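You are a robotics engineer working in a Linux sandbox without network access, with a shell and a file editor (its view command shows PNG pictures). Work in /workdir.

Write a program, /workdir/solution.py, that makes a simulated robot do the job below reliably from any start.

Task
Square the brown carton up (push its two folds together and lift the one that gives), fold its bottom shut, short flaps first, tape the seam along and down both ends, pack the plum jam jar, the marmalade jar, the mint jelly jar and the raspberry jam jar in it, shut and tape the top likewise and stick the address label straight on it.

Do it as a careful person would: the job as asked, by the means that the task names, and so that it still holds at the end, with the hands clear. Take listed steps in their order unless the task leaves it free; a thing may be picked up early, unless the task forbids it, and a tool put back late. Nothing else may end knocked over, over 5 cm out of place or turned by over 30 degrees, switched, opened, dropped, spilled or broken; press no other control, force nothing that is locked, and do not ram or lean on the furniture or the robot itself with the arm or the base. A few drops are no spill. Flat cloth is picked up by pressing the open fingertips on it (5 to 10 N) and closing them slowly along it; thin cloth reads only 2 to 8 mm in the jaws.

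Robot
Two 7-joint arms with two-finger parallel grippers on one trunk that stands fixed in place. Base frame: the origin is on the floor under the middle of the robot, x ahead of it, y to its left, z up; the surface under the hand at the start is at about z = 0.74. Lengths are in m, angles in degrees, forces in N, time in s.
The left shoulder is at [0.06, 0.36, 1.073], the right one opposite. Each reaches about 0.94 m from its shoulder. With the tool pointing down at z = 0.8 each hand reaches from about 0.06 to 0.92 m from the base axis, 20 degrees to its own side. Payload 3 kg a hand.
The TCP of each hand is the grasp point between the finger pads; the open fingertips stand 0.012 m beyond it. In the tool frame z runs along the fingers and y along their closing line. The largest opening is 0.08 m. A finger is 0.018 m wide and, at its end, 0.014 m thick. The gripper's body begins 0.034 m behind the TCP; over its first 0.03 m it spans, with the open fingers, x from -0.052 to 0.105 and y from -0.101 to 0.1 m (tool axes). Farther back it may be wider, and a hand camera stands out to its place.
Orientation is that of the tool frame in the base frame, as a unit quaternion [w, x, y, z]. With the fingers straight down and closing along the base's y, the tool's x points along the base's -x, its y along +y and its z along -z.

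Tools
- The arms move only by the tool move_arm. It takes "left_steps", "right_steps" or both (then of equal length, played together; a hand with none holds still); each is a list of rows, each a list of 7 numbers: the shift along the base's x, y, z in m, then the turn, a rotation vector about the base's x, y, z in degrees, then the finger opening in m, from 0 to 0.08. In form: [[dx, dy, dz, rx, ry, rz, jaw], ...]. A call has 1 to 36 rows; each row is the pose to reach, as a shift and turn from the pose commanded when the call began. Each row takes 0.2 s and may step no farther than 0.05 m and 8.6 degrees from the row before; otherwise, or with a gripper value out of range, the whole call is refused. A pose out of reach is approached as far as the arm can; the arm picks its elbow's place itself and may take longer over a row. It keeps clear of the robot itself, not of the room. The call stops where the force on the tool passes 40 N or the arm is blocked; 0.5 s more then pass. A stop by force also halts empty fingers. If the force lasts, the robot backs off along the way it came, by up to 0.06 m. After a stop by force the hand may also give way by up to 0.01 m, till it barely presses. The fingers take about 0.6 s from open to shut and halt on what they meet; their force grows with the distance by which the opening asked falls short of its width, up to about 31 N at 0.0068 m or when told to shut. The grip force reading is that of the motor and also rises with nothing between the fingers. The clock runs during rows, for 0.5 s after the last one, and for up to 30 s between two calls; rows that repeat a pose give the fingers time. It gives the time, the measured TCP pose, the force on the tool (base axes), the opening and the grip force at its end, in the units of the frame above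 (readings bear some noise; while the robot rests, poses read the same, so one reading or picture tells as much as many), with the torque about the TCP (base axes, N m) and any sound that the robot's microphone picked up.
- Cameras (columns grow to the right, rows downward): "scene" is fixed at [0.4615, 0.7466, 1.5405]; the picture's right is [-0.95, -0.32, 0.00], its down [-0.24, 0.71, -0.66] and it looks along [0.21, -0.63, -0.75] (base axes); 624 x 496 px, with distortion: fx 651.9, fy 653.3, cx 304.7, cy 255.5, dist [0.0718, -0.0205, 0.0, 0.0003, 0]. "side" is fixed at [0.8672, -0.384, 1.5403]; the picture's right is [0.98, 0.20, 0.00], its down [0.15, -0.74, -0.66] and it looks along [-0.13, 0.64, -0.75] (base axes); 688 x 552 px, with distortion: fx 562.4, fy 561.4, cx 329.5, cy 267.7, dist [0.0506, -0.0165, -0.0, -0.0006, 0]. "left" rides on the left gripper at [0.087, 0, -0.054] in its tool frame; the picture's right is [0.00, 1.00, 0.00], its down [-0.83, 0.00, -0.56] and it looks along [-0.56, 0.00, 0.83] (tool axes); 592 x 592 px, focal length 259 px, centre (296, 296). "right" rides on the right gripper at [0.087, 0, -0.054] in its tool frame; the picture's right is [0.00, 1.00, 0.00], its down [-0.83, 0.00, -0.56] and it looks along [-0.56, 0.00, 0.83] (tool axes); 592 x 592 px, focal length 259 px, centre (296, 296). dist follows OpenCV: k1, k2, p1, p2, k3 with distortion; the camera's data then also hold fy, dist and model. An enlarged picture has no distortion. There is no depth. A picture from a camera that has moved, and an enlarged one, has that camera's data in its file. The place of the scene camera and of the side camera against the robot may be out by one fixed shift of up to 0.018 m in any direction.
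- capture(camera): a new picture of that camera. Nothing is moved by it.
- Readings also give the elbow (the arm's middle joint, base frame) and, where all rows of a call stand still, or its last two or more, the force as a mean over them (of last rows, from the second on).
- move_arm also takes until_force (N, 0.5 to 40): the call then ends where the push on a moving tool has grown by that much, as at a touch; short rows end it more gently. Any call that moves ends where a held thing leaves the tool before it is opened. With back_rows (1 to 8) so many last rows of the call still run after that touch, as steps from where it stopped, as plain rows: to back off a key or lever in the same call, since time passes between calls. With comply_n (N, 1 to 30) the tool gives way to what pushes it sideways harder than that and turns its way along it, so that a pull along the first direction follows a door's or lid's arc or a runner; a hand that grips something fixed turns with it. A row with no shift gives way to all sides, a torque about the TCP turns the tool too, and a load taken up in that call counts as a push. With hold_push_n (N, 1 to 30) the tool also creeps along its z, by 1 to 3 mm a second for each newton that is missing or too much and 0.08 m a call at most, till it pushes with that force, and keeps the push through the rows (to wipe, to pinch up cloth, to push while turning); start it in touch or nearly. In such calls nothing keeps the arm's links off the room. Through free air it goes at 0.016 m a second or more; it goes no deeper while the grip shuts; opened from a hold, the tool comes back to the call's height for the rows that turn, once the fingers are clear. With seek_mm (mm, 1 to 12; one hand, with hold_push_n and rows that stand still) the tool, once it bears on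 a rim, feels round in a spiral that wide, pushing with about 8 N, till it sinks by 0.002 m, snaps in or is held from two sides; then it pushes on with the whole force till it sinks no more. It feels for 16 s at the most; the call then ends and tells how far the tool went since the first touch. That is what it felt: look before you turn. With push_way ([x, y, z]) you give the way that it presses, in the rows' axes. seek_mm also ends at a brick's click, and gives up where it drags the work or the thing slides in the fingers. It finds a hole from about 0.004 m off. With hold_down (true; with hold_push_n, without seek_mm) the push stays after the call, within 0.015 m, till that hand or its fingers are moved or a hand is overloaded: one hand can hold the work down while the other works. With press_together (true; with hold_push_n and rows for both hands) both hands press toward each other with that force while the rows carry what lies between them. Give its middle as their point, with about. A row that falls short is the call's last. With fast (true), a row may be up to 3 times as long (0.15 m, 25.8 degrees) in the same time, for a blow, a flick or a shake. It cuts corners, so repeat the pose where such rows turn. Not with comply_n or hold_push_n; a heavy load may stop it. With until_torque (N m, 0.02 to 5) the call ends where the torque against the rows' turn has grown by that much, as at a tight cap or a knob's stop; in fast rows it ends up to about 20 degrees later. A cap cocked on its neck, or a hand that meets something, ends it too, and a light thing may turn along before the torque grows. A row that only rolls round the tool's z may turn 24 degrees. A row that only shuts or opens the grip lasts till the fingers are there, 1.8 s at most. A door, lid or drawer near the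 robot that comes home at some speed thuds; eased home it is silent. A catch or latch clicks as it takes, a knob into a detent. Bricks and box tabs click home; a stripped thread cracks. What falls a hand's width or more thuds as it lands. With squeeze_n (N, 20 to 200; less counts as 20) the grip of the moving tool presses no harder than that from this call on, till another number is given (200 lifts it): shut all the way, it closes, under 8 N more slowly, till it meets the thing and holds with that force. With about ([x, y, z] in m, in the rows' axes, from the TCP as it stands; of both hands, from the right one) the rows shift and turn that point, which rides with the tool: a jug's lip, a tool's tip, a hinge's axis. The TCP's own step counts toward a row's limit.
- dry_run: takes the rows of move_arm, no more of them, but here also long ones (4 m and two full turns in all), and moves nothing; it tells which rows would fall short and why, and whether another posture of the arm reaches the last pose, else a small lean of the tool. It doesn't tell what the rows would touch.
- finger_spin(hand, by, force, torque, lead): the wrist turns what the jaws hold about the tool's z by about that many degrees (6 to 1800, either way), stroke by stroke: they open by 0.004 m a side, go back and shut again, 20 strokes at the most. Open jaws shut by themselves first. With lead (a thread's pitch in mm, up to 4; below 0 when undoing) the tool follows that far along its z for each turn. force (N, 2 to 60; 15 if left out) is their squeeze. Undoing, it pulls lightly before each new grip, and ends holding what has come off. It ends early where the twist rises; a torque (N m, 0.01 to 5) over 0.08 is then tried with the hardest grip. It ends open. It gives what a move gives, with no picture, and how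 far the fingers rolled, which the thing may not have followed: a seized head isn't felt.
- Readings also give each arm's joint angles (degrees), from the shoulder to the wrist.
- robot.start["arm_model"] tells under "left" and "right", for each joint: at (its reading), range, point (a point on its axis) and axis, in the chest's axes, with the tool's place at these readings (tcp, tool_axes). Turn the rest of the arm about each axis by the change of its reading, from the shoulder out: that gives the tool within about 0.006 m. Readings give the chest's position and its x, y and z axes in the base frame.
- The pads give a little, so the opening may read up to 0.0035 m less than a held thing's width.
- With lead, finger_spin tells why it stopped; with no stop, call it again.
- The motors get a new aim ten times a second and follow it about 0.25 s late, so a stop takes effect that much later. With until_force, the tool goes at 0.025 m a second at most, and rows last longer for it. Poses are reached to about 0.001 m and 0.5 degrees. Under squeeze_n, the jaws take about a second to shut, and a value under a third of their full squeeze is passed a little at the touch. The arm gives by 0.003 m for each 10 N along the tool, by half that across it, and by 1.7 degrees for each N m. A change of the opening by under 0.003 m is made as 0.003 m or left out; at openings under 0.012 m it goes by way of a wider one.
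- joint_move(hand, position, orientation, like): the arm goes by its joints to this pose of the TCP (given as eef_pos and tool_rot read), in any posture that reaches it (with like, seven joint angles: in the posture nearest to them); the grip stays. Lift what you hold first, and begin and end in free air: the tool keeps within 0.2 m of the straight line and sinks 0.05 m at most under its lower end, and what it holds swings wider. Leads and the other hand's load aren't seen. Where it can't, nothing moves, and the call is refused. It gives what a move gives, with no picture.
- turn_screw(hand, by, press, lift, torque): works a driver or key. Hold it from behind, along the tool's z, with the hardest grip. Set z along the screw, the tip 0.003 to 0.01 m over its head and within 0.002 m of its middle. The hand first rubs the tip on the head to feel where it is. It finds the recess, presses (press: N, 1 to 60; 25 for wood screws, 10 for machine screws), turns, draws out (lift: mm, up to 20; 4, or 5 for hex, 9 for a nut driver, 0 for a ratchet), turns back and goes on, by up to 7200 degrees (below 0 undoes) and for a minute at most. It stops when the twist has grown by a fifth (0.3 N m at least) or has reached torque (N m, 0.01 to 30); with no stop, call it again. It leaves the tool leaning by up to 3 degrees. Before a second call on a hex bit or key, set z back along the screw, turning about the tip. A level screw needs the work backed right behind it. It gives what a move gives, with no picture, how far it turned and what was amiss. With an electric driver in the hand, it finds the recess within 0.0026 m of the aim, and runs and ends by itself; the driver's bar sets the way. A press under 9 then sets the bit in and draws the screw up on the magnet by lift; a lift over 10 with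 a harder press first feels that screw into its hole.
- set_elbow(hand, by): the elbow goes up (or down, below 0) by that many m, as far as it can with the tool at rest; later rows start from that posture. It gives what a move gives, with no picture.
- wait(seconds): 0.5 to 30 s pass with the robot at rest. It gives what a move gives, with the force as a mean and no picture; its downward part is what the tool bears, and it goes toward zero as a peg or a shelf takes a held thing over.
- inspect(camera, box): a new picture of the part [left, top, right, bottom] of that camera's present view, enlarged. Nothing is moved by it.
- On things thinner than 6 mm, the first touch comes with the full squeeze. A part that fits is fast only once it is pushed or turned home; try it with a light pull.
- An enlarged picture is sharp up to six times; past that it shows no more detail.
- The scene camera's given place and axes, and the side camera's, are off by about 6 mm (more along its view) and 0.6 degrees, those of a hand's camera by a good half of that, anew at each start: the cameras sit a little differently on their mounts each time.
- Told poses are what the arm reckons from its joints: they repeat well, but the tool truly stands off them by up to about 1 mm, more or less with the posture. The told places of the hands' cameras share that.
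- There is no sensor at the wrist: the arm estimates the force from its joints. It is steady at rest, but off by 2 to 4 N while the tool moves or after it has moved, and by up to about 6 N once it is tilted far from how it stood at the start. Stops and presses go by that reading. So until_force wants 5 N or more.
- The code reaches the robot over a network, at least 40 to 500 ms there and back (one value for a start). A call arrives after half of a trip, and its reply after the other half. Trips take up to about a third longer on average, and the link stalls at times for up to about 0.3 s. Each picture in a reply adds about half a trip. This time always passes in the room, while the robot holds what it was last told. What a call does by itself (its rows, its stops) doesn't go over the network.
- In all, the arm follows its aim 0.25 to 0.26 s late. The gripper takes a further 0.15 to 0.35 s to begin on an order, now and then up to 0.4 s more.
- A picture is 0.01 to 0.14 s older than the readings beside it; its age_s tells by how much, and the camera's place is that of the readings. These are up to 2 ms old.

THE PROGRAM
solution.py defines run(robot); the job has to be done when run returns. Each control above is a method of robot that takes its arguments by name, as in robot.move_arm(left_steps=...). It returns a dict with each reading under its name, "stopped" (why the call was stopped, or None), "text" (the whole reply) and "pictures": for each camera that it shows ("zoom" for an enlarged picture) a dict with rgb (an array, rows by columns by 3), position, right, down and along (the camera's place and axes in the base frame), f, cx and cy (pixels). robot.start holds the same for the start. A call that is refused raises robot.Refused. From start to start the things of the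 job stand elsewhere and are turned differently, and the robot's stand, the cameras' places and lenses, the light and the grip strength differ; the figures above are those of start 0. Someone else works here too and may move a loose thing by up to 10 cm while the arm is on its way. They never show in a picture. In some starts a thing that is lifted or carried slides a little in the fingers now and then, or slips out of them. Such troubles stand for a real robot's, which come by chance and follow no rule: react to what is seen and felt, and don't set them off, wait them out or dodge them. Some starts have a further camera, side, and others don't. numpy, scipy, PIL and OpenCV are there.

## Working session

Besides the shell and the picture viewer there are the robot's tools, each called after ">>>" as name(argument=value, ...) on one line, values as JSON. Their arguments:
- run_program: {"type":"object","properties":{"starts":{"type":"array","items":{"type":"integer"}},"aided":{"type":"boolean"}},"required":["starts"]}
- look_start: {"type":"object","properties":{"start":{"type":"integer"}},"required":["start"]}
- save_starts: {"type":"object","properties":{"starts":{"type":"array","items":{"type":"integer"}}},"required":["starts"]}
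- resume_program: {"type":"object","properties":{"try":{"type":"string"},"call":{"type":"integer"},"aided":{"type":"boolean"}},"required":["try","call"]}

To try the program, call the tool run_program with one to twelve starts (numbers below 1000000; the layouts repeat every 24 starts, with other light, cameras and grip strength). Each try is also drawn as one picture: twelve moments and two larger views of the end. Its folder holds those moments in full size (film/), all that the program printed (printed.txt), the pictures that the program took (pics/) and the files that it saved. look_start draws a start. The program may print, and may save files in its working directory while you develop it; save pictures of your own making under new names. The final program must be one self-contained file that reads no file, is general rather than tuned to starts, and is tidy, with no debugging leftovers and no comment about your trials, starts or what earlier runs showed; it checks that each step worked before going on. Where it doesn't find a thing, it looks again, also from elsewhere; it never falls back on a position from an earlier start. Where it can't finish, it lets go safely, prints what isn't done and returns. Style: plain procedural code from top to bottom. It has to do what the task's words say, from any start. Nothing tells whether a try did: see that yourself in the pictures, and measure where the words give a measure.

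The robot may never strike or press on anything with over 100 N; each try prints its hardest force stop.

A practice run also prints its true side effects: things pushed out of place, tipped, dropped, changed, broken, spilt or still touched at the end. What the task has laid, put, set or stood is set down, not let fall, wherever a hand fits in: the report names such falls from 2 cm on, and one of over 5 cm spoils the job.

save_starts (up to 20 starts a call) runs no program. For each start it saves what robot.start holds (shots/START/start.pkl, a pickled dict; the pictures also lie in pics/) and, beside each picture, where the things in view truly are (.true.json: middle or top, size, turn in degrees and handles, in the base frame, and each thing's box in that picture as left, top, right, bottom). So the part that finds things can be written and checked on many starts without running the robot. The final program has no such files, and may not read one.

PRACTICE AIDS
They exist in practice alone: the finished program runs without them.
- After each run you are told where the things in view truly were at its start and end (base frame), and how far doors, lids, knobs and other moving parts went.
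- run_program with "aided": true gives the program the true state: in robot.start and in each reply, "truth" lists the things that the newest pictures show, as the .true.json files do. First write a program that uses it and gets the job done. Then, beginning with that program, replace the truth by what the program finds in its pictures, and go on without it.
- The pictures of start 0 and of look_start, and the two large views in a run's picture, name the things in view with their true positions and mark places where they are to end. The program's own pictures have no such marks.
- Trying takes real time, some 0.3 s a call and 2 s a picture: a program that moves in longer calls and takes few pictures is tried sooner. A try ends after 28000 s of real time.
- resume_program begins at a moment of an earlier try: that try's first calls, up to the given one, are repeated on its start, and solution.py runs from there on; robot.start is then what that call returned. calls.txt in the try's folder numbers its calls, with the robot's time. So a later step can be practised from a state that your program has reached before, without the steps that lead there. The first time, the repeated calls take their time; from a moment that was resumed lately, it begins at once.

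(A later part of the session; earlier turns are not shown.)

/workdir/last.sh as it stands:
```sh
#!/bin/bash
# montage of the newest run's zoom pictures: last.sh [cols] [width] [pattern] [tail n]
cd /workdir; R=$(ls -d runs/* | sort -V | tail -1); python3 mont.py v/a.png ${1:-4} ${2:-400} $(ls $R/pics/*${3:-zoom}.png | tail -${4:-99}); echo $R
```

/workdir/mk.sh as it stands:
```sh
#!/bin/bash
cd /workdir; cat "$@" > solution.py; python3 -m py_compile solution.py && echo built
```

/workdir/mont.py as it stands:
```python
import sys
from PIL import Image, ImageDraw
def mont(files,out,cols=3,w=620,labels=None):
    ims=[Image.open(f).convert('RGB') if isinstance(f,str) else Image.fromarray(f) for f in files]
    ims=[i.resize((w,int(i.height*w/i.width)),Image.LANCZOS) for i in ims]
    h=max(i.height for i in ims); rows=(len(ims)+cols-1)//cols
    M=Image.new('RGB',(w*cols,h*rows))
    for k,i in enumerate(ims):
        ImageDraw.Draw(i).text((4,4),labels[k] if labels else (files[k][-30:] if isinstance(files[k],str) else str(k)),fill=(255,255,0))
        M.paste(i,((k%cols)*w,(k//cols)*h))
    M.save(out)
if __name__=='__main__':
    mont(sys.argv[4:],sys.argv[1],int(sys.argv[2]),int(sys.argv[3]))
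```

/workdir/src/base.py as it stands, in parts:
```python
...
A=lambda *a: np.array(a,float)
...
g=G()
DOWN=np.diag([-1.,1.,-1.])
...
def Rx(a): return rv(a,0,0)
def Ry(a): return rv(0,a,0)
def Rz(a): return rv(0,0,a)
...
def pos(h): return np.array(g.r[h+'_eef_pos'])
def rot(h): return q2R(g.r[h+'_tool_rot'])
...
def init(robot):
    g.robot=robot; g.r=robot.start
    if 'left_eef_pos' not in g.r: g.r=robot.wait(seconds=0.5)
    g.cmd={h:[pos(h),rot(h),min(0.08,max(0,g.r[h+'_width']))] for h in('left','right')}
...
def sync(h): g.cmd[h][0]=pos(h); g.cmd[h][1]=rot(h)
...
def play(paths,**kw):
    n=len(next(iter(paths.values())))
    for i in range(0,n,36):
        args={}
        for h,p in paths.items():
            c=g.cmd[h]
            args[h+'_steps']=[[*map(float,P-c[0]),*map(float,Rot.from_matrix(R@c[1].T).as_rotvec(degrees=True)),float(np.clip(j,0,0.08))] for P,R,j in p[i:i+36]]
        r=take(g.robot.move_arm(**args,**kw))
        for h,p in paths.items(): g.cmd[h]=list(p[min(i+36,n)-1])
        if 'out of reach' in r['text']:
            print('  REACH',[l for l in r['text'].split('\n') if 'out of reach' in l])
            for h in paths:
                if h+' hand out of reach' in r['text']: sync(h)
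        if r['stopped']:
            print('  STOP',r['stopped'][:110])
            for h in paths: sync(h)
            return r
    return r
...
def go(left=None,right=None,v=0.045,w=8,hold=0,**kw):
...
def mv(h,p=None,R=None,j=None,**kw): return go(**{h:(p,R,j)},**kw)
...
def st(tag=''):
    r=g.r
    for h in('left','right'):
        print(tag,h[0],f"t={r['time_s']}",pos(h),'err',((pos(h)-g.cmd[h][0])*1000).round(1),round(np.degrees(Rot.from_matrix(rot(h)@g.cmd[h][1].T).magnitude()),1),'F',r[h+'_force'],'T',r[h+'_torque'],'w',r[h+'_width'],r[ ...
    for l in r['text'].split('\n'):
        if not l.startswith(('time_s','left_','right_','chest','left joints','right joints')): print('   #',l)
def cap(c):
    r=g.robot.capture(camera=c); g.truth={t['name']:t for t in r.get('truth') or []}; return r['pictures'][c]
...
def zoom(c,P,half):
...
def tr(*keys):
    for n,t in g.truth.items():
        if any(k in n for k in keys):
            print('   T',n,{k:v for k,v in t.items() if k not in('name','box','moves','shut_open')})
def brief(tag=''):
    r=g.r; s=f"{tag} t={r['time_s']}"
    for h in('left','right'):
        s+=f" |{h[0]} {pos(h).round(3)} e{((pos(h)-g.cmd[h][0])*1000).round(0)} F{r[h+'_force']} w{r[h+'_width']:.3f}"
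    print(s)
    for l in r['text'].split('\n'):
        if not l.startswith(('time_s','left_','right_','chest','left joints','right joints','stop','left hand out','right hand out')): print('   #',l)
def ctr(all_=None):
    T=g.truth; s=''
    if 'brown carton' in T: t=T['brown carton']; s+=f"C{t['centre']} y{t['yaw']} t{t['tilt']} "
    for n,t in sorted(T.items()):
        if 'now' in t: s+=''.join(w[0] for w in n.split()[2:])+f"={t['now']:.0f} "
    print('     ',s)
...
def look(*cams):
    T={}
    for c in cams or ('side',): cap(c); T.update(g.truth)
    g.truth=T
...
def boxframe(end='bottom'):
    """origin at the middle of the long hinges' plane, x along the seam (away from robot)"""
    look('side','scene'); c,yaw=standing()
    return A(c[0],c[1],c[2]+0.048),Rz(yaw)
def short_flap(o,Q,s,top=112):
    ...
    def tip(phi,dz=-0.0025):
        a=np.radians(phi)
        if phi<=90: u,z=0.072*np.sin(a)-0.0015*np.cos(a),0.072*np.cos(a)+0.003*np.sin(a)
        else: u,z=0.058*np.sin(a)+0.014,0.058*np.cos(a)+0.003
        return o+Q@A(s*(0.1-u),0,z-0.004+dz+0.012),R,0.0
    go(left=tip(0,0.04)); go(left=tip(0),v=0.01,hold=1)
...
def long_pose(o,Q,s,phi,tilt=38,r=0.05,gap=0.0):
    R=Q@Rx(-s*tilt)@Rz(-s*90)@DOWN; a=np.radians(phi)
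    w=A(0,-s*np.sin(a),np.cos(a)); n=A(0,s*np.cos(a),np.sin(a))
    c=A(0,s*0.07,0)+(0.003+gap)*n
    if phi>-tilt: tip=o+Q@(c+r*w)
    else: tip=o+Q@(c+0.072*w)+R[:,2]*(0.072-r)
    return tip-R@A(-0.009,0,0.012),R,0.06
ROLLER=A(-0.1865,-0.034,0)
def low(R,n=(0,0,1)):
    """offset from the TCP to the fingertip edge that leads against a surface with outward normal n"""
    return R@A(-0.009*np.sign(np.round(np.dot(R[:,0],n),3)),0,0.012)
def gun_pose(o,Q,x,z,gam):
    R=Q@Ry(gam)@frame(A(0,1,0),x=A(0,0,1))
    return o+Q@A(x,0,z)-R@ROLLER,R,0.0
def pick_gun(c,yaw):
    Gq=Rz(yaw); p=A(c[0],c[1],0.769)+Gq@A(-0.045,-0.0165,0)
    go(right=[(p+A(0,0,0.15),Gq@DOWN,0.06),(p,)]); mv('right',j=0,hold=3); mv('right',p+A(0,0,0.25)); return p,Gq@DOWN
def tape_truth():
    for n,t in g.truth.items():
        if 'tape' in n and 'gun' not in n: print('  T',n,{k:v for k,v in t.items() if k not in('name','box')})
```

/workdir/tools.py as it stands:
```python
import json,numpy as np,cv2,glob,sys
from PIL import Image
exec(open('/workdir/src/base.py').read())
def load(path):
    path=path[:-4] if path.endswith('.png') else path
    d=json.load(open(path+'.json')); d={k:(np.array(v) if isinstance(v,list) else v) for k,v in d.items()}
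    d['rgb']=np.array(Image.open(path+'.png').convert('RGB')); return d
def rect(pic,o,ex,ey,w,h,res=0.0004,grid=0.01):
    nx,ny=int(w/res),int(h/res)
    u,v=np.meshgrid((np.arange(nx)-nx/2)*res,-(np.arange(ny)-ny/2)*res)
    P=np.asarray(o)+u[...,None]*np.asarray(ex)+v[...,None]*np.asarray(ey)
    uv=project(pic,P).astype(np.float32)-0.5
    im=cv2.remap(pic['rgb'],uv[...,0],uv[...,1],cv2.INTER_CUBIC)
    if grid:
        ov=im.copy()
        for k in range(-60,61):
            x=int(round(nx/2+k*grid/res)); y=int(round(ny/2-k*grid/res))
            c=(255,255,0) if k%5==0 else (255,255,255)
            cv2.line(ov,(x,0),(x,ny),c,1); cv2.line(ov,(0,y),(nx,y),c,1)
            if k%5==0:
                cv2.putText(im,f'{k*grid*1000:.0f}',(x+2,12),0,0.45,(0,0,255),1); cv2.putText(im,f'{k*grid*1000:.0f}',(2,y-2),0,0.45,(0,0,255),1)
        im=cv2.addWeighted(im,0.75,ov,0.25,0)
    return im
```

View /workdir/v/a.png

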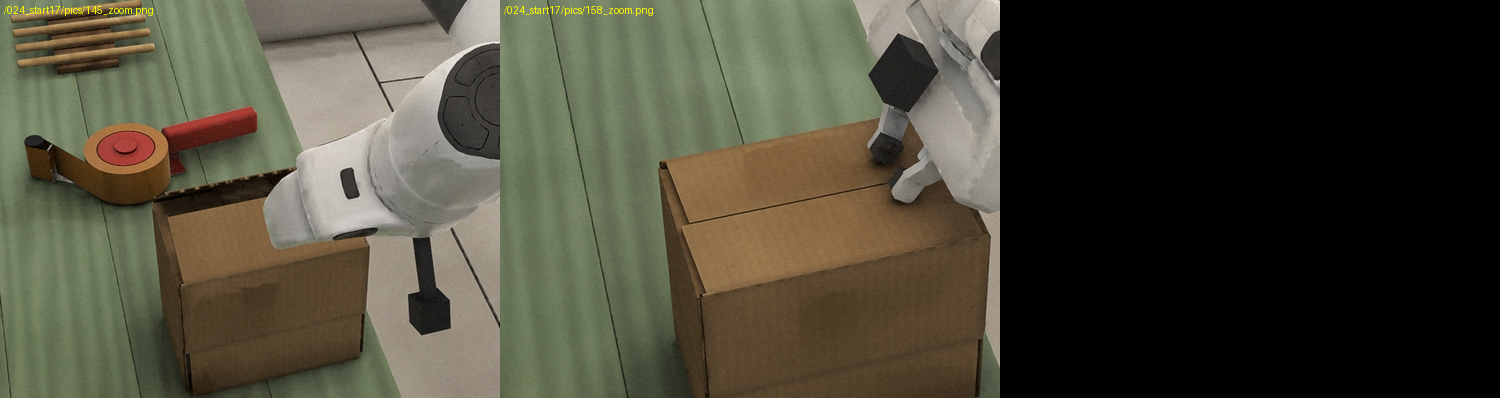

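View /workdir/v/b.png

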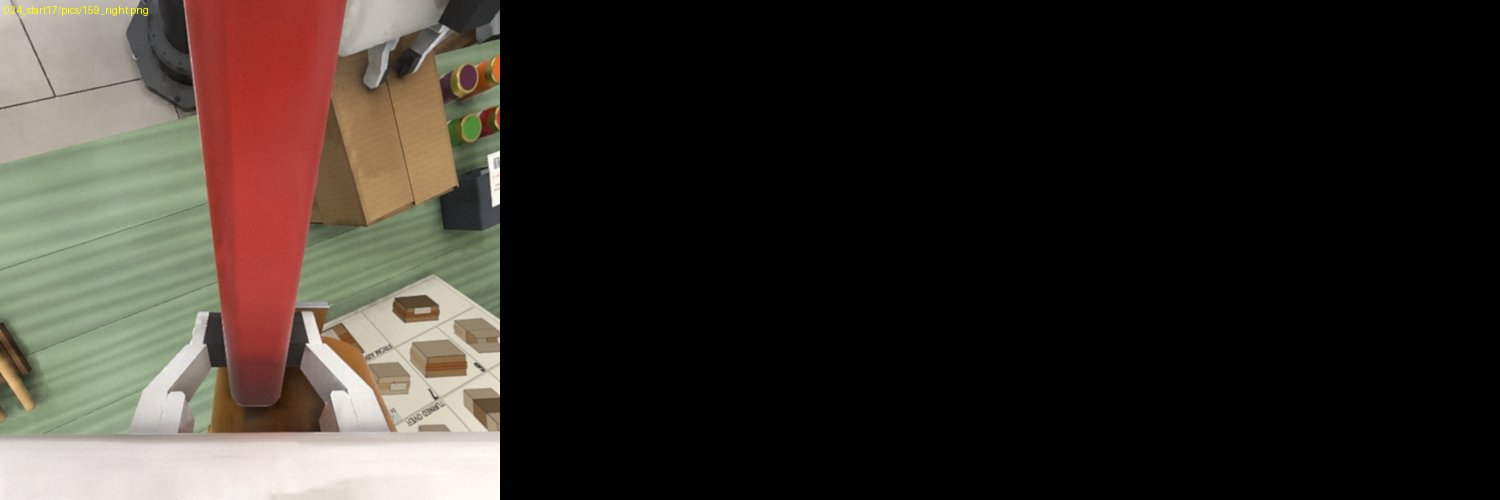

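```bash
cd /workdir && cat > /tmp/k2.py <<'E'
import sys; sys.path.insert(0,'/workdir')
from kin import *
SH={'left':A(0.06,0.36,1.073),'right':A(0.06,-0.36,1.073)}
def need(h,p,R):
    d=p-0.207*R[:,2]-SH[h]; par=d@R[:,2]; perp=np.linalg.norm(d-par*R[:,2]); return np.hypot(perp-0.088,par)
for cx in(0.63,0.67):
  for cy in(0.0,0.03):
    for psi in(0,-10,-20):
        Q=Rz(psi); s=f'{cx} {cy} {psi}: '
        for zr in(0.907,0.843):
            o=A(cx,cy,zr)
            s+=' gun %.3f'%need('right',*gun_pose(o,Q,0.135,-0.06,0)[:2])
            s+=' Lfar %.3f'%need('left',o+Q@A(0.1,0,0.08),DOWN)
            s+=' Lsplay %.3f'%need('left',o+Q@A(0.155,0,-0.02),DOWN)
            s+=' Rfar %.3f |'%need('right',o+Q@A(0.155,0,-0.02),DOWN)
        print(s)
E
python3 /tmp/k2.py; python3 - <<'E'
import json,glob
for s in range(18):
    T={}
    for f in glob.glob(f'/workdir/shots/{s}/pics/*true.json'):
        d=json.load(open(f))
        for t in (d if isinstance(d,list) else d.get('things',d)): T[t['name']]=t
    c=T['brown carton']; gn=T.get('red tape gun',{})
    print(s,c['centre'],c['yaw'],'gun',gn.get('centre'),gn.get('yaw'),'jars',[T[n]['centre'][:2] for n in T if 'jar' in n and 'goal' not in n],'lab',T.get('address label',{}).get('centre'),T.get('address label',{}).get('yaw'))
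E
```

```text
0.63 0.0 0:  gun 0.670 Lfar 0.683 Lsplay 0.722 Rfar 0.722 | gun 0.676 Lfar 0.675 Lsplay 0.723 Rfar 0.723 |
0.63 0.0 -10:  gun 0.631 Lfar 0.690 Lsplay 0.732 Rfar 0.708 | gun 0.637 Lfar 0.682 Lsplay 0.733 Rfar 0.709 |
0.63 0.0 -20:  gun 0.593 Lfar 0.695 Lsplay 0.739 Rfar 0.691 | gun 0.599 Lfar 0.687 Lsplay 0.740 Rfar 0.692 |
0.63 0.03 0:  gun 0.677 Lfar 0.670 Lsplay 0.709 Rfar 0.736 | gun 0.683 Lfar 0.661 Lsplay 0.710 Rfar 0.736 |
0.63 0.03 -10:  gun 0.639 Lfar 0.676 Lsplay 0.718 Rfar 0.721 | gun 0.645 Lfar 0.668 Lsplay 0.719 Rfar 0.722 |
0.63 0.03 -20:  gun 0.600 Lfar 0.680 Lsplay 0.724 Rfar 0.703 | gun 0.607 Lfar 0.672 Lsplay 0.725 Rfar 0.704 |
0.67 0.0 0:  gun 0.709 Lfar 0.718 Lsplay 0.758 Rfar 0.758 | gun 0.714 Lfar 0.710 Lsplay 0.759 Rfar 0.759 |
0.67 0.0 -10:  gun 0.670 Lfar 0.725 Lsplay 0.767 Rfar 0.745 | gun 0.676 Lfar 0.717 Lsplay 0.768 Rfar 0.745 |
0.67 0.0 -20:  gun 0.632 Lfar 0.729 Lsplay 0.773 Rfar 0.728 | gun 0.638 Lfar 0.721 Lsplay 0.774 Rfar 0.729 |
0.67 0.03 0:  gun 0.716 Lfar 0.705 Lsplay 0.745 Rfar 0.771 | gun 0.721 Lfar 0.697 Lsplay 0.746 Rfar 0.772 |
0.67 0.03 -10:  gun 0.677 Lfar 0.711 Lsplay 0.754 Rfar 0.757 | gun 0.683 Lfar 0.703 Lsplay 0.755 Rfar 0.758 |
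0.67 0.03 -20:  gun 0.639 Lfar 0.715 Lsplay 0.759 Rfar 0.740 | gun 0.645 Lfar 0.707 Lsplay 0.760 Rfar 0.741 |
0 [0.713, 0.109, 0.742] -85.0 gun None None jars [[0.622, 0.318], [0.598, 0.4], [0.708, 0.29], [0.717, 0.438]] lab [0.828, 0.37, 0.815] -121.0
1 [0.721, 0.101, 0.742] -106.0 gun None None jars [[0.608, 0.306], [0.595, 0.445], [0.713, 0.305], [0.694, 0.443]] lab [0.828, 0.434, 0.815] -122.0
2 [0.705, 0.109, 0.742] -75.0 gun None None jars [[0.6, 0.309], [0.618, 0.404], [0.69, 0.278], [0.706, 0.387]] lab [0.806, 0.346, 0.815] -90.0
3 [0.682, 0.103, 0.742] -74.0 gun None None jars [[0.618, 0.312], [0.609, 0.399], [0.709, 0.314], [0.691, 0.453]] lab [0.822, 0.39, 0.815] -77.0
4 [0.665, 0.106, 0.742] -73.0 gun None None jars [[0.612, 0.321], [0.612, 0.409], [0.712, 0.279], [0.719, 0.43]] lab [0.825, 0.388, 0.815] -116.0
5 [0.757, 0.146, 0.742] -92.0 gun None None jars [[0.604, 0.28], [0.613, 0.396], [0.722, 0.291], [0.724, 0.413]] lab [0.841, 0.377, 0.815] -120.0
6 [0.689, 0.123, 0.742] -63.0 gun None None jars [[0.601, 0.315], [0.599, 0.412], [0.708, 0.313], [0.721, 0.408]] lab [0.83, 0.325, 0.815] -56.0
7 [0.725, 0.113, 0.742] -90.0 gun None None jars [[0.61, 0.32], [0.62, 0.425], [0.726, 0.309], [0.731, 0.436]] lab [0.837, 0.304, 0.815] -85.0
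8 [0.73, 0.097, 0.742] -97.0 gun None None jars [[0.599, 0.331], [0.618, 0.438], [0.691, 0.301], [0.704, 0.416]] lab [0.822, 0.361, 0.815] -108.0
9 [0.722, 0.077, 0.742] -115.0 gun None None jars [[0.604, 0.278], [0.603, 0.444], [0.722, 0.281], [0.689, 0.403]] lab [0.832, 0.362, 0.815] -112.0
10 [0.659, 0.077, 0.742] -56.0 gun None None jars [[0.609, 0.312], [0.601, 0.403], [0.688, 0.307], [0.713, 0.408]] lab [0.824, 0.33, 0.815] -58.0
11 [0.691, 0.068, 0.742] -103.0 gun None None jars [[0.622, 0.31], [0.605, 0.454], [0.712, 0.299], [0.694, 0.428]] lab [0.848, 0.343, 0.815] -104.0
12 [0.692, 0.126, 0.742] -83.0 gun None None jars [[0.614, 0.334], [0.614, 0.409], [0.692, 0.286], [0.73, 0.366]] lab [0.865, 0.36, 0.815] -103.0
13 [0.699, 0.12, 0.742] -93.0 gun None None jars [[0.592, 0.283], [0.61, 0.427], [0.68, 0.285], [0.707, 0.442]] lab [0.818, 0.339, 0.815] -73.0
14 [0.677, 0.066, 0.742] -69.0 gun None None jars [[0.604, 0.278], [0.607, 0.408], [0.686, 0.317], [0.693, 0.44]] lab [0.861, 0.316, 0.815] -94.0
15 [0.655, 0.083, 0.742] -68.0 gun None None jars [[0.609, 0.301], [0.609, 0.454], [0.719, 0.313], [0.719, 0.403]] lab [0.865, 0.343, 0.815] -98.0
16 [0.75, 0.111, 0.742] -89.0 gun None None jars [[0.594, 0.304], [0.587, 0.43], [0.715, 0.307], [0.679, 0.439]] lab [0.837, 0.393, 0.815] -93.0
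17 [0.74, 0.12, 0.742] -90.0 gun None None jars [[0.615, 0.32], [0.615, 0.405], [0.7, 0.32], [0.7, 0.405]] lab [0.808, 0.37, 0.815] -90.0
```

```bash
cd /workdir && cat > /tmp/v1.py <<'E'
import sys; sys.path.insert(0,'/workdir')
from tools import *
rows=[]
for s in range(18):
    ims=[]
    for c in('left','right'):
        p=load(f'shots/{s}/pics/000_{c}.png')
        y0=0.36 if c=='left' else 0.0
        im=rect(p,(0.54,y0,0.74),(0,-1,0),(1,0,0),0.36,0.1,0.001,0)
        im=im.copy(); im[50,::4]=(255,0,0); im[30,::8]=(255,255,0); im[70,::8]=(255,255,0)
        ims.append(im)
    r=np.hstack(ims); cv2.putText(r,str(s),(2,14),0,0.5,(255,0,0),1); rows.append(r)
Image.fromarray(np.hstack([np.vstack(rows[:9]),np.vstack(rows[9:])])).save('v/a.png')
E
python3 /tmp/v1.py
```

```text
(no output)
```

View /workdir/v/a.png

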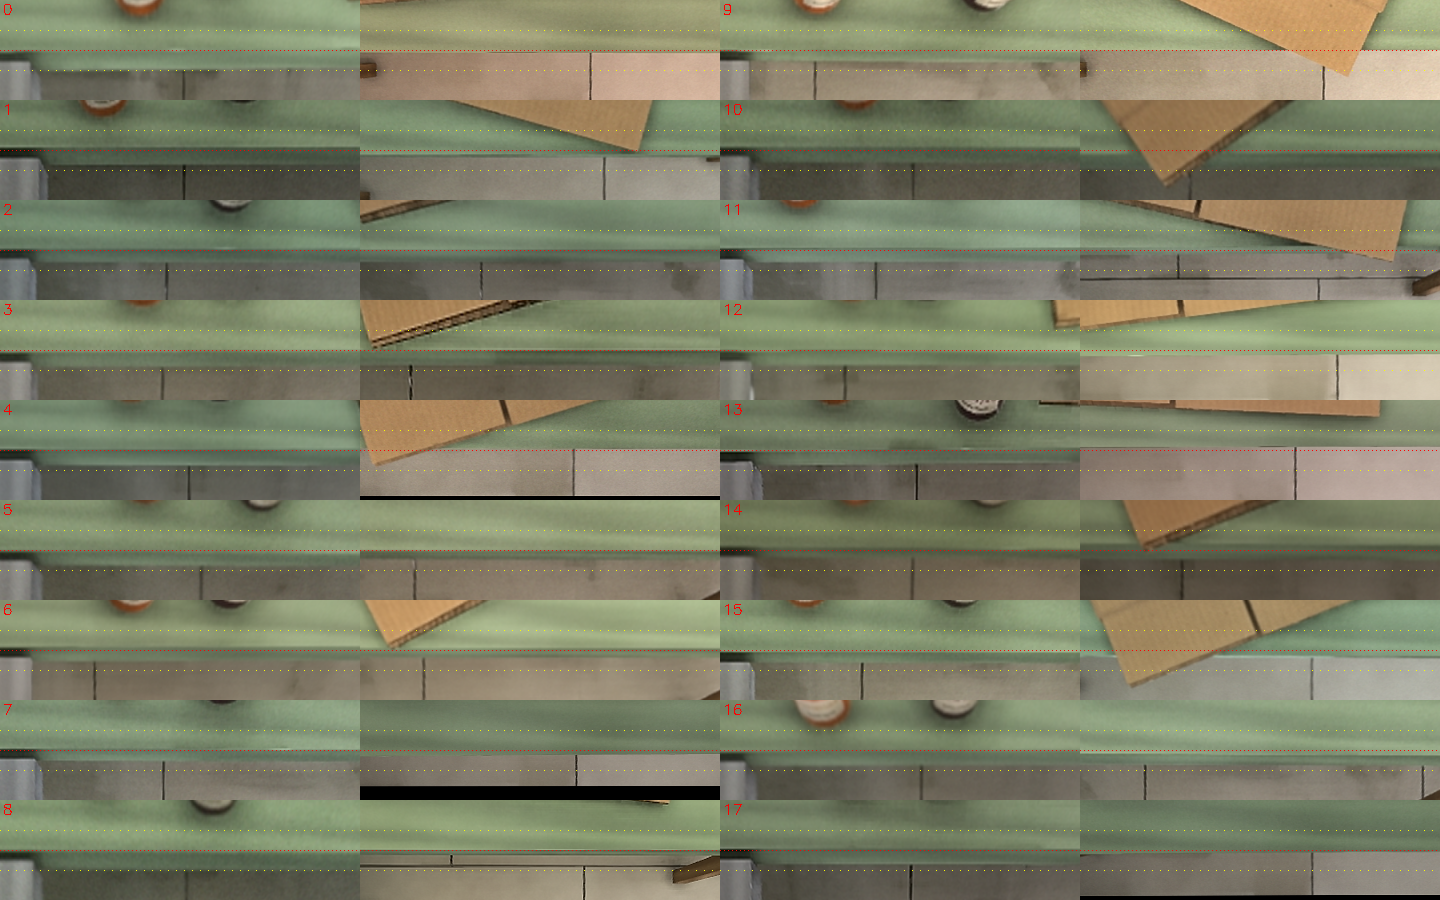

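```bash
cd /workdir
python3 - <<'E'
s=open('src/base.py').read()
s=s.replace("return o+Q@A(s*(0.1-u),0,z-0.004+dz+0.012),R,0.0","return o+Q@A(s*(0.1-u),-0.015,z-0.004+dz+0.012),R,0.0")
s=s.replace("""    return tip-R@A(-0.009,0,0.012),R,0.06
""","""    tip=tip+Q@n*max(0,np.dot(R[:,0],-Q@n))*0.018
    return tip-R@A(-0.009,0,0.012),R,0.06
def splay_pose(o,Q,s,phi,r=0.055,tilt=20,up=0):
    R=Q@Rx(-s*tilt)@Rz(-s*90)@DOWN; a=np.radians(phi)
    tip=o+Q@A(0,s*(0.0685+r*np.sin(a)),r*np.cos(a)+up)
    return tip-R@A(0.009,0,0.012),R,0.06
def splay(o,Q,top=90,t=6):
    def both(L,**k): return dict(left=[splay_pose(o,Q,1,a,**k) for a in L],right=[splay_pose(o,Q,-1,a,**k) for a in L])
    go(**both([-17],up=0.08)); go(**both([-17]))
    go(**both(np.linspace(-17,top,17)[1:])); g.robot.wait(seconds=t)
    go(**both(np.linspace(top,30,8)[1:])); go(left=(pos('left')+A(0,0.02,0.1),),right=(pos('right')+A(0,-0.02,0.1),))
PARK={'left':A(0.5,0.35,1.1),'right':A(0.55,-0.3,1.1)}
def close_flaps():
    go(right=(PARK['right'],))
    for s in(1,-1):
        o,Q=boxframe(); ctr(); short_flap(o,Q,s)
    o,Q=boxframe(); ctr()
    R=Q@Rx(-10)@Rz(-90)@DOWN
    mv('left',o+Q@A(0,0.03,0.08),R,j=0.08,hold=2); mv('left',o+Q@A(0,0.03,0.007),v=0.015,hold=2)
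    p=long_pose(o,Q,-1,-55,gap=0.012); go(right=[(p[0]+A(0,-0.03,0.06),p[1],p[2]),p])
    go(right=[long_pose(o,Q,-1,f) for f in range(-50,61,5)],hold=1); brief()
    mv('left',pos('left')+A(0,0.03,0.1)); go(right=[long_pose(o,Q,-1,f) for f in range(65,91,5)]+[long_pose(o,Q,-1,90,gap=-0.006)],hold=1); brief()
    p=long_pose(o,Q,1,-55,gap=0.012); go(left=[(p[0]+A(0,0.03,0.09),p[1],p[2]),p])
    go(left=[long_pose(o,Q,1,f) for f in range(-50,91,5)]+[long_pose(o,Q,1,90,gap=-0.004)],hold=1); g.robot.wait(seconds=8); brief(); look(); ctr()
    go(left=[long_pose(o,Q,1,f) for f in range(85,39,-5)]+[(o+A(-0.05,0.25,0.2),)],right=[long_pose(o,Q,-1,f) for f in range(85,39,-5)]+[(o+A(-0.05,-0.25,0.2),)])
""")
open('src/base.py','w').write(s)
E
cat > src/e1.py <<'E'
def run(robot):
    init(robot); g.cmd['right'][2]=0
    p0,R0=pos('right'),rot('right'); piv=A(0.739,0.051,0.74); C=A(0.65,0.04,0.74); psi=-11
    end=C+Rz(psi-90)@A(-0.0715,0,0)
    def T(f,s):
        Q=Rz((psi-90-12)*s)@Ry(f)
        return piv+(end-piv)*s+Q@(p0-piv)+A(0,0,0.001),Q@R0
    go(right=[T(f,np.clip((f-10)/70,0,1)) for f in np.arange(3,91,3)],hold=1)
    Q=Rz(psi-90)@Ry(90); go(right=(end+Q@(p0-piv)+A(0,0,0.001),Q@R0),w=3,v=0.01)
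    mv('right',j=0.03,hold=3); mv('right',pos('right')+A(0,0,0.06)); o,Q=boxframe(); ctr(); print(o)
    splay(o,Q); close_flaps(); o,Q=boxframe(); ctr(); print(o)
    R=Q@Ry(-35)@DOWN
    def hold(z,j): return o+Q@A(-0.055,0,z)-low(R),R,j
    go(left=hold(0.09,0.05)); go(left=[hold(0.045,0.05),hold(0.02,0.035),hold(-0.005,0.03)],v=0.012,hold=2); brief()
    pick_gun((0.744,-0.286),10)
    p,R,j=gun_pose(o,Q,0.135,0.06,0)
    go(right=[(A(0.6,-0.22,1.15),R),(p,)]); st()
    def S(tag):
        brief(tag); zoom('side',o+A(0.04,0,0),0.17); ctr(); tape_truth()
    go(right=gun_pose(o,Q,0.135,-0.06,0)); S('near'); cap('right')
    go(right=gun_pose(o,Q,0.111,-0.06,0),v=0.008,hold=2); S('touch'); cap('right')
    go(right=gun_pose(o,Q,0.111,-0.03,0),v=0.008,hold=1); S('up1')
    arc=[gun_pose(o,Q,0.1+0.011*np.cos(a),0.0+0.011*np.sin(a),0) for a in np.radians([0,30,60,90])]
    go(right=arc,v=0.008,hold=1); S('corner')
    go(right=gun_pose(o,Q,0.05,0.011,0),v=0.008,hold=1); S('top1')
    go(right=gun_pose(o,Q,0.0,0.011,0),v=0.008,hold=1); S('top2'); cap('right')
E
./mk.sh src/base.py src/e1.py
```

```text
built
```

>>> resume_program(try="runs/021_start17", call=54, aided=true)

```text
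start 17: the program ran to its end; ended at 218 s after 64 calls; force stops 0; side effects: jp carton back bottom is still touched; jp carton front bottom is still touched; picture: runs/025_start17/film.png
truly, at the start (base frame, m): brown carton middle [0.74, 0.12, 0.742], turned -90.0 degrees; plum jam jar middle [0.615, 0.32, 0.773], turned -100.0 degrees; brown carton inside top [0.698, 0.12, 0.813], turned -90.0 degrees; marmalade jar middle [0.615, 0.405, 0.773], turned -88.0 degrees; mint jelly jar middle [0.7, 0.32, 0.773], turned -76.0 degrees; raspberry jam jar middle [0.7, 0.405, 0.773], turned -64.0 degrees; address label middle [0.808, 0.37, 0.815], turned -90.0 degrees; brown carton back bottom flap middle [0.656, -0.02, 0.751], turned to 0.0 degrees (shut 90.0, open 0.0); brown carton right bottom flap middle [0.66, -0.05, 0.744], turned to -0.0 degrees (shut 90.0, open 0.0); brown carton back wall middle [0.74, -0.02, 0.751], turned to 178.0 degrees (shut 90.0, open 0.0); brown carton front bottom flap middle [0.656, 0.12, 0.742], turned to 0.0 degrees (shut 90.0, open 0.0); brown carton back top flap middle [0.824, -0.02, 0.751], turned to 0.0 degrees (shut 90.0, open 0.0); brown carton left bottom flap middle [0.66, 0.15, 0.748], turned to 0.0 degrees (shut 90.0, open 0.0); brown carton left wall middle [0.74, 0.15, 0.748], turned to 2.0 degrees (shut 90.0, open 0.0); brown carton front top flap middle [0.824, 0.12, 0.742], turned to 0.0 degrees (shut 90.0, open 0.0); brown carton left top flap middle [0.82, 0.15, 0.748], turned to 0.0 degrees (shut 90.0, open 0.0)
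truly, at the end (base frame, m): brown carton middle [0.664, 0.124, 0.859], turned 172.0 degrees; plum jam jar middle [0.615, 0.323, 0.773], turned -99.0 degrees; brown carton inside top [0.654, 0.053, 0.901], turned 172.0 degrees; marmalade jar middle [0.615, 0.405, 0.773], turned -88.0 degrees; mint jelly jar middle [0.7, 0.32, 0.773], turned -76.0 degrees; raspberry jam jar middle [0.7, 0.405, 0.773], turned -64.0 degrees; address label middle [0.808, 0.37, 0.815], turned -90.0 degrees; brown carton right bottom flap middle [0.585, 0.06, 0.903], turned to 89.6 degrees (shut 90.0, open 0.0); brown carton back bottom flap middle [0.643, 0.018, 0.908], turned to 88.2 degrees (shut 90.0, open 0.0); brown carton front bottom flap middle [0.659, 0.088, 0.908], turned to 88.3 degrees (shut 90.0, open 0.0); brown carton right wall middle [0.55, 0.067, 0.859], turned to 87.5 degrees (shut 90.0, open 0.0); brown carton back wall middle [0.639, -0.018, 0.859], turned to 92.5 degrees (shut 90.0, open 0.0); brown carton left bottom flap middle [0.717, 0.045, 0.903], turned to 89.6 degrees (shut 90.0, open 0.0); brown carton right top flap middle [0.55, 0.067, 0.779], turned to -0.0 degrees (shut 90.0, open 0.0); brown carton left wall middle [0.752, 0.039, 0.859], turned to 87.5 degrees (shut 90.0, open 0.0); brown carton back top flap middle [0.639, -0.017, 0.775], turned to 0.8 degrees (shut 90.0, open 0.0)
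truly, parts that move: brown carton back bottom flap turns from 90 (shut) to 0 (open) degrees: 0 at the start, -89 to 90.3 on the way, 88.2 at the end; brown carton right bottom flap turns from 90 (shut) to 0 (open) degrees: -0 at the start, -0.7 to 110.4 on the way, 89.6 at the end; brown carton back wall turns from 90 (shut) to 0 (open) degrees: 178 at the start, 46.2 to 178 on the way, 92.5 at the end; brown carton front bottom flap turns from 90 (shut) to 0 (open) degrees: 0 at the start, -89.9 to 90.3 on the way, 88.3 at the end; brown carton back top flap turns from 90 (shut) to 0 (open) degrees: 0 at the start, -1.5 to 2.6 on the way, 0.8 at the end; brown carton left bottom flap turns from 90 (shut) to 0 (open) degrees: 0 at the start, 0 to 115 on the way, 89.6 at the end; brown carton left wall turns from 90 (shut) to 0 (open) degrees: 2 at the start, 2 to 133.8 on the way, 87.5 at the end; brown carton front top flap turns from 90 (shut) to 0 (open) degrees: 0 at the start, -1.1 to 3.9 on the way, 0.2 at the end
F[-1.7, -2.8, 3.7] w0.060
 t=164.7 |l [0.656 0.111 1.015] e[-0.  0.  0.] F[-0.5, 0.0, 0.6] w0.080 |r [0.648 0.016 0.924] e[1. 1. 5.] F[-2.3, -0.1, 8.1] w0.060
 t=173.5 |l [0.658 0.085 0.924] e[1. 2. 4.] F[0.7, 3.3, 6.6] w0.060 |r [0.648 0.014 0.924] e[ 0. -1.  5.] F[-0.2, -2.3, 6.4] w0.060
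      C[0.663, 0.122, 0.859] y172.0 t90 bbf=90 btf=3 bw=93 fbf=90 ftf=-1 lbf=90 lw=87 rbf=90 rw=87 
      C[0.664, 0.123, 0.859] y172.0 t90 bbf=53 btf=1 bw=92 fbf=52 ftf=0 lbf=89 lw=88 rbf=89 rw=88 
[0.654  0.0522 0.907 ]
 t=193.0 |l [0.6   0.06  0.923] e[0. 0. 6.] F[-1.9, 0.0, 13.0] w0.029 |r [ 0.602 -0.2    1.107] e[0. 1. 0.] F[-0.2, 2.0, 0.6] w0.060
  STOP stopped in row 4 (right hand): the held thing left the tool; the commanded pose is now the measured one
 l t=206.0 [0.6008 0.0605 0.9252] err [0.7 0.7 8.2] 0.9 F [-1.6, -0.9, 4.3] T [-0.13, -0.3, 0.15] w 0.0295 0.0 q [-96.8, -30.1, 133.9, 128.9, 50.6, -0.3, -11.7]
 r t=206.0 [0.8212 0.0289 1.1548] err [-0.2  0.2  1.3] 0.1 F [-1.2, 0.7, -1.1] T [0.08, 0.01, -0.09] w 0.0 24.0 q [24.2, 48.3, -13.6, 60.6, 106.8, 71.5, 71.2]
near t=207.2 |l [0.601 0.061 0.926] e[1. 1. 9.] F[-2.3, -0.2, 5.2] w0.029 |r [0.821 0.029 1.034] e[-0.  0.  1.] F[0.6, 1.8, 0.2] w0.000
      C[0.664, 0.124, 0.859] y172.0 t90 bbf=88 btf=1 bw=92 fbf=88 lbf=90 lw=88 rbf=90 rtf=-0 rw=88 
touch t=209.2 |l [0.601 0.061 0.926] e[1. 1. 9.] F[-1.2, -0.6, 4.5] w0.029 |r [0.797 0.032 1.034] e[-1.  0.  0.] F[0.6, -0.4, -0.5] w0.000
      C[0.664, 0.124, 0.859] y172.0 t90 bbf=88 btf=1 bw=92 fbf=88 lbf=90 lw=88 rbf=90 rtf=-0 rw=88 
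up1 t=211.1 |l [0.601 0.061 0.926] e[1. 1. 9.] F[-1.3, -0.5, 4.5] w0.029 |r [0.797 0.032 1.064] e[-0. -0.  1.] F[-0.9, 1.7, -1.3] w0.000
      C[0.664, 0.124, 0.859] y172.0 t90 bbf=88 btf=1 bw=92 fbf=88 lbf=90 lw=88 rbf=90 rtf=-0 rw=88 
corner t=213.4 |l [0.601 0.06  0.926] e[1. 1. 9.] F[-1.2, -0.7, 4.5] w0.029 |r [0.786 0.034 1.105] e[-0.  0.  0.] F[0.1, 0.0, 0.9] w0.000
      C[0.664, 0.124, 0.859] y172.0 t90 bbf=88 btf=1 bw=92 fbf=88 lbf=90 lw=88 rbf=90 rtf=-0 rw=88 
top1 t=215.8 |l [0.601 0.06  0.925] e[1. 1. 8.] F[-0.9, -0.6, 4.2] w0.029 |r [0.737 0.04  1.105] e[ 0. -0.  0.] F[1.6, 1.0, 0.0] w0.000
      C[0.664, 0.124, 0.859] y172.0 t90 bbf=88 btf=1 bw=92 fbf=88 lbf=90 lw=88 rbf=90 rtf=-0 rw=88 
top2 t=218.2 |l [0.601 0.06  0.925] e[1. 1. 8.] F[-1.3, -0.4, 4.3] w0.029 |r [0.688 0.048 1.104] e[-0.  1. -0.] F[0.0, 0.7, -1.5] w0.000
      C[0.664, 0.124, 0.859] y172.0 t90 bbf=88 btf=1 bw=92 fbf=88 lbf=90 lw=88 rbf=90 rtf=-0 rw=88
```

```bash
cd /workdir && R=$(./last.sh 3 500 zoom 6); python3 mont.py v/b.png 3 400 $(ls $R/pics/*right.png | tail -3)
```

```text
(no output)
```

View /workdir/v/a.png

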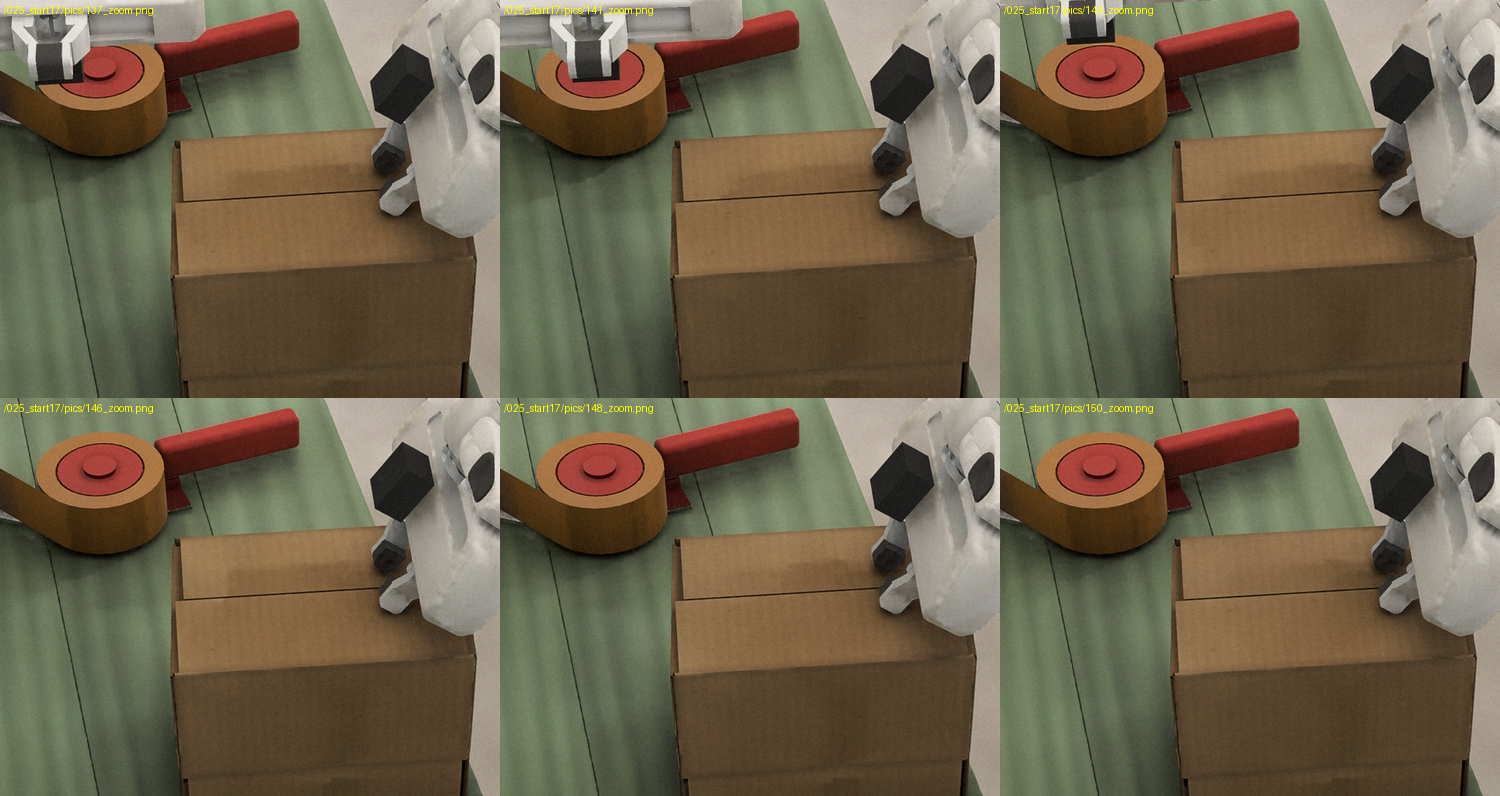

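```bash
cd /workdir && tail -32 runs/025_start17/calls.txt | tr '\n' ';'; head -12 runs/025_start17/printed.txt | cut -c1-170
python3 - <<'E'
s=open('src/base.py').read()
s=s.replace("            for h in paths: sync(h)\n            return r","            for h in g.cmd: sync(h)\n            return r")
open('src/base.py','w').write(s)
E
cat > src/e1.py <<'E'
def run(robot):
    init(robot)
    p=pos('right'); 
    mv('right',j=0,hold=3); brief(); print(g.r['right_finger_force'])
    for k in range(1,7):
        mv('right',p+A(0,0,0.004*k*k),v=0.02); brief(k); print(g.r['right_finger_force'],g.r['right_torque']); zoom('side',A(0.74,-0.28,0.8),0.2); tr('gun')
E
./mk.sh src/base.py src/e1.py
```

```text
87 161.3 s move_arm;88 162.5 s move_arm;89 164.7 s move_arm;90 166.7 s move_arm;91 173.5 s move_arm;92 182.1 s wait;93 182.2 s capture;94 186.8 s move_arm;95 186.8 s capture;96 187.0 s capture;97 190.0 s move_arm;98 193.0 s move_arm;99 196.6 s move_arm;100 198.6 s move_arm;101 200.4 s move_arm;102 206.0 s move_arm;103 207.2 s move_arm;104 207.3 s capture;105 207.4 s inspect;106 207.5 s capture;107 209.2 s move_arm;108 209.3 s inspect;109 209.4 s capture;110 211.1 s move_arm;111 211.1 s inspect;112 213.4 s move_arm;113 213.5 s inspect;114 215.8 s move_arm;115 215.9 s inspect;116 218.2 s move_arm;117 218.3 s inspect;118 218.4 s capture;      C[0.664, 0.119, 0.859] y175.0 t90 bbf=0 btf=0 bw=96 fbf=1 lbf=-0 lw=84 rbf=-0 rtf=-0 rw=84 
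[0.6578 0.0478 0.907 ]
      C[0.663, 0.12, 0.859] y175.0 t90 bbf=-51 bw=95 fbf=-52 ftf=1 lbf=-0 ltf=0 lw=85 rbf=-0 rw=85 
 t=122.8 |l [0.688 0.031 0.895] e[0. 0. 1.] F[1.0, -0.6, 3.3] w0.000 |r [ 0.551 -0.299  1.1  ] e[1. 1. 0.] F[-0.9, 1.1, -1.0] w0.060
      C[0.662, 0.117, 0.859] y173.0 t90 bbf=-51 btf=1 bw=93 fbf=-52 lbf=68 ltf=0 lw=87 rbf=-0 rw=87 
 t=140.4 |l [0.62  0.035 0.894] e[0. 0. 1.] F[1.2, 0.3, 2.6] w0.000 |r [ 0.55  -0.298  1.1  ] e[0. 2. 0.] F[-0.3, 0.6, 0.0] w0.060
      C[0.662, 0.12, 0.859] y172.0 t90 bbf=-51 btf=0 bw=93 fbf=-52 lbf=68 lw=87 rbf=65 rtf=-0 rw=87 
 t=161.3 |l [0.657 0.08  0.915] e[0. 1. 1.] F[1.0, 2.3, 3.5] w0.080 |r [0.646 0.004 0.943] e[ 0. -1.  2.] F[-1.7, -2.8, 3.7] w0.060
 t=164.7 |l [0.656 0.111 1.015] e[-0.  0.  0.] F[-0.5, 0.0, 0.6] w0.080 |r [0.648 0.016 0.924] e[1. 1. 5.] F[-2.3, -0.1, 8.1] w0.060
 t=173.5 |l [0.658 0.085 0.924] e[1. 2. 4.] F[0.7, 3.3, 6.6] w0.060 |r [0.648 0.014 0.924] e[ 0. -1.  5.] F[-0.2, -2.3, 6.4] w0.060
      C[0.663, 0.122, 0.859] y172.0 t90 bbf=90 btf=3 bw=93 fbf=90 ftf=-1 lbf=90 lw=87 rbf=90 rw=87 
      C[0.664, 0.123, 0.859] y172.0 t90 bbf=53 btf=1 bw=92 fbf=52 ftf=0 lbf=89 lw=88 rbf=89 rw=88 
built
```

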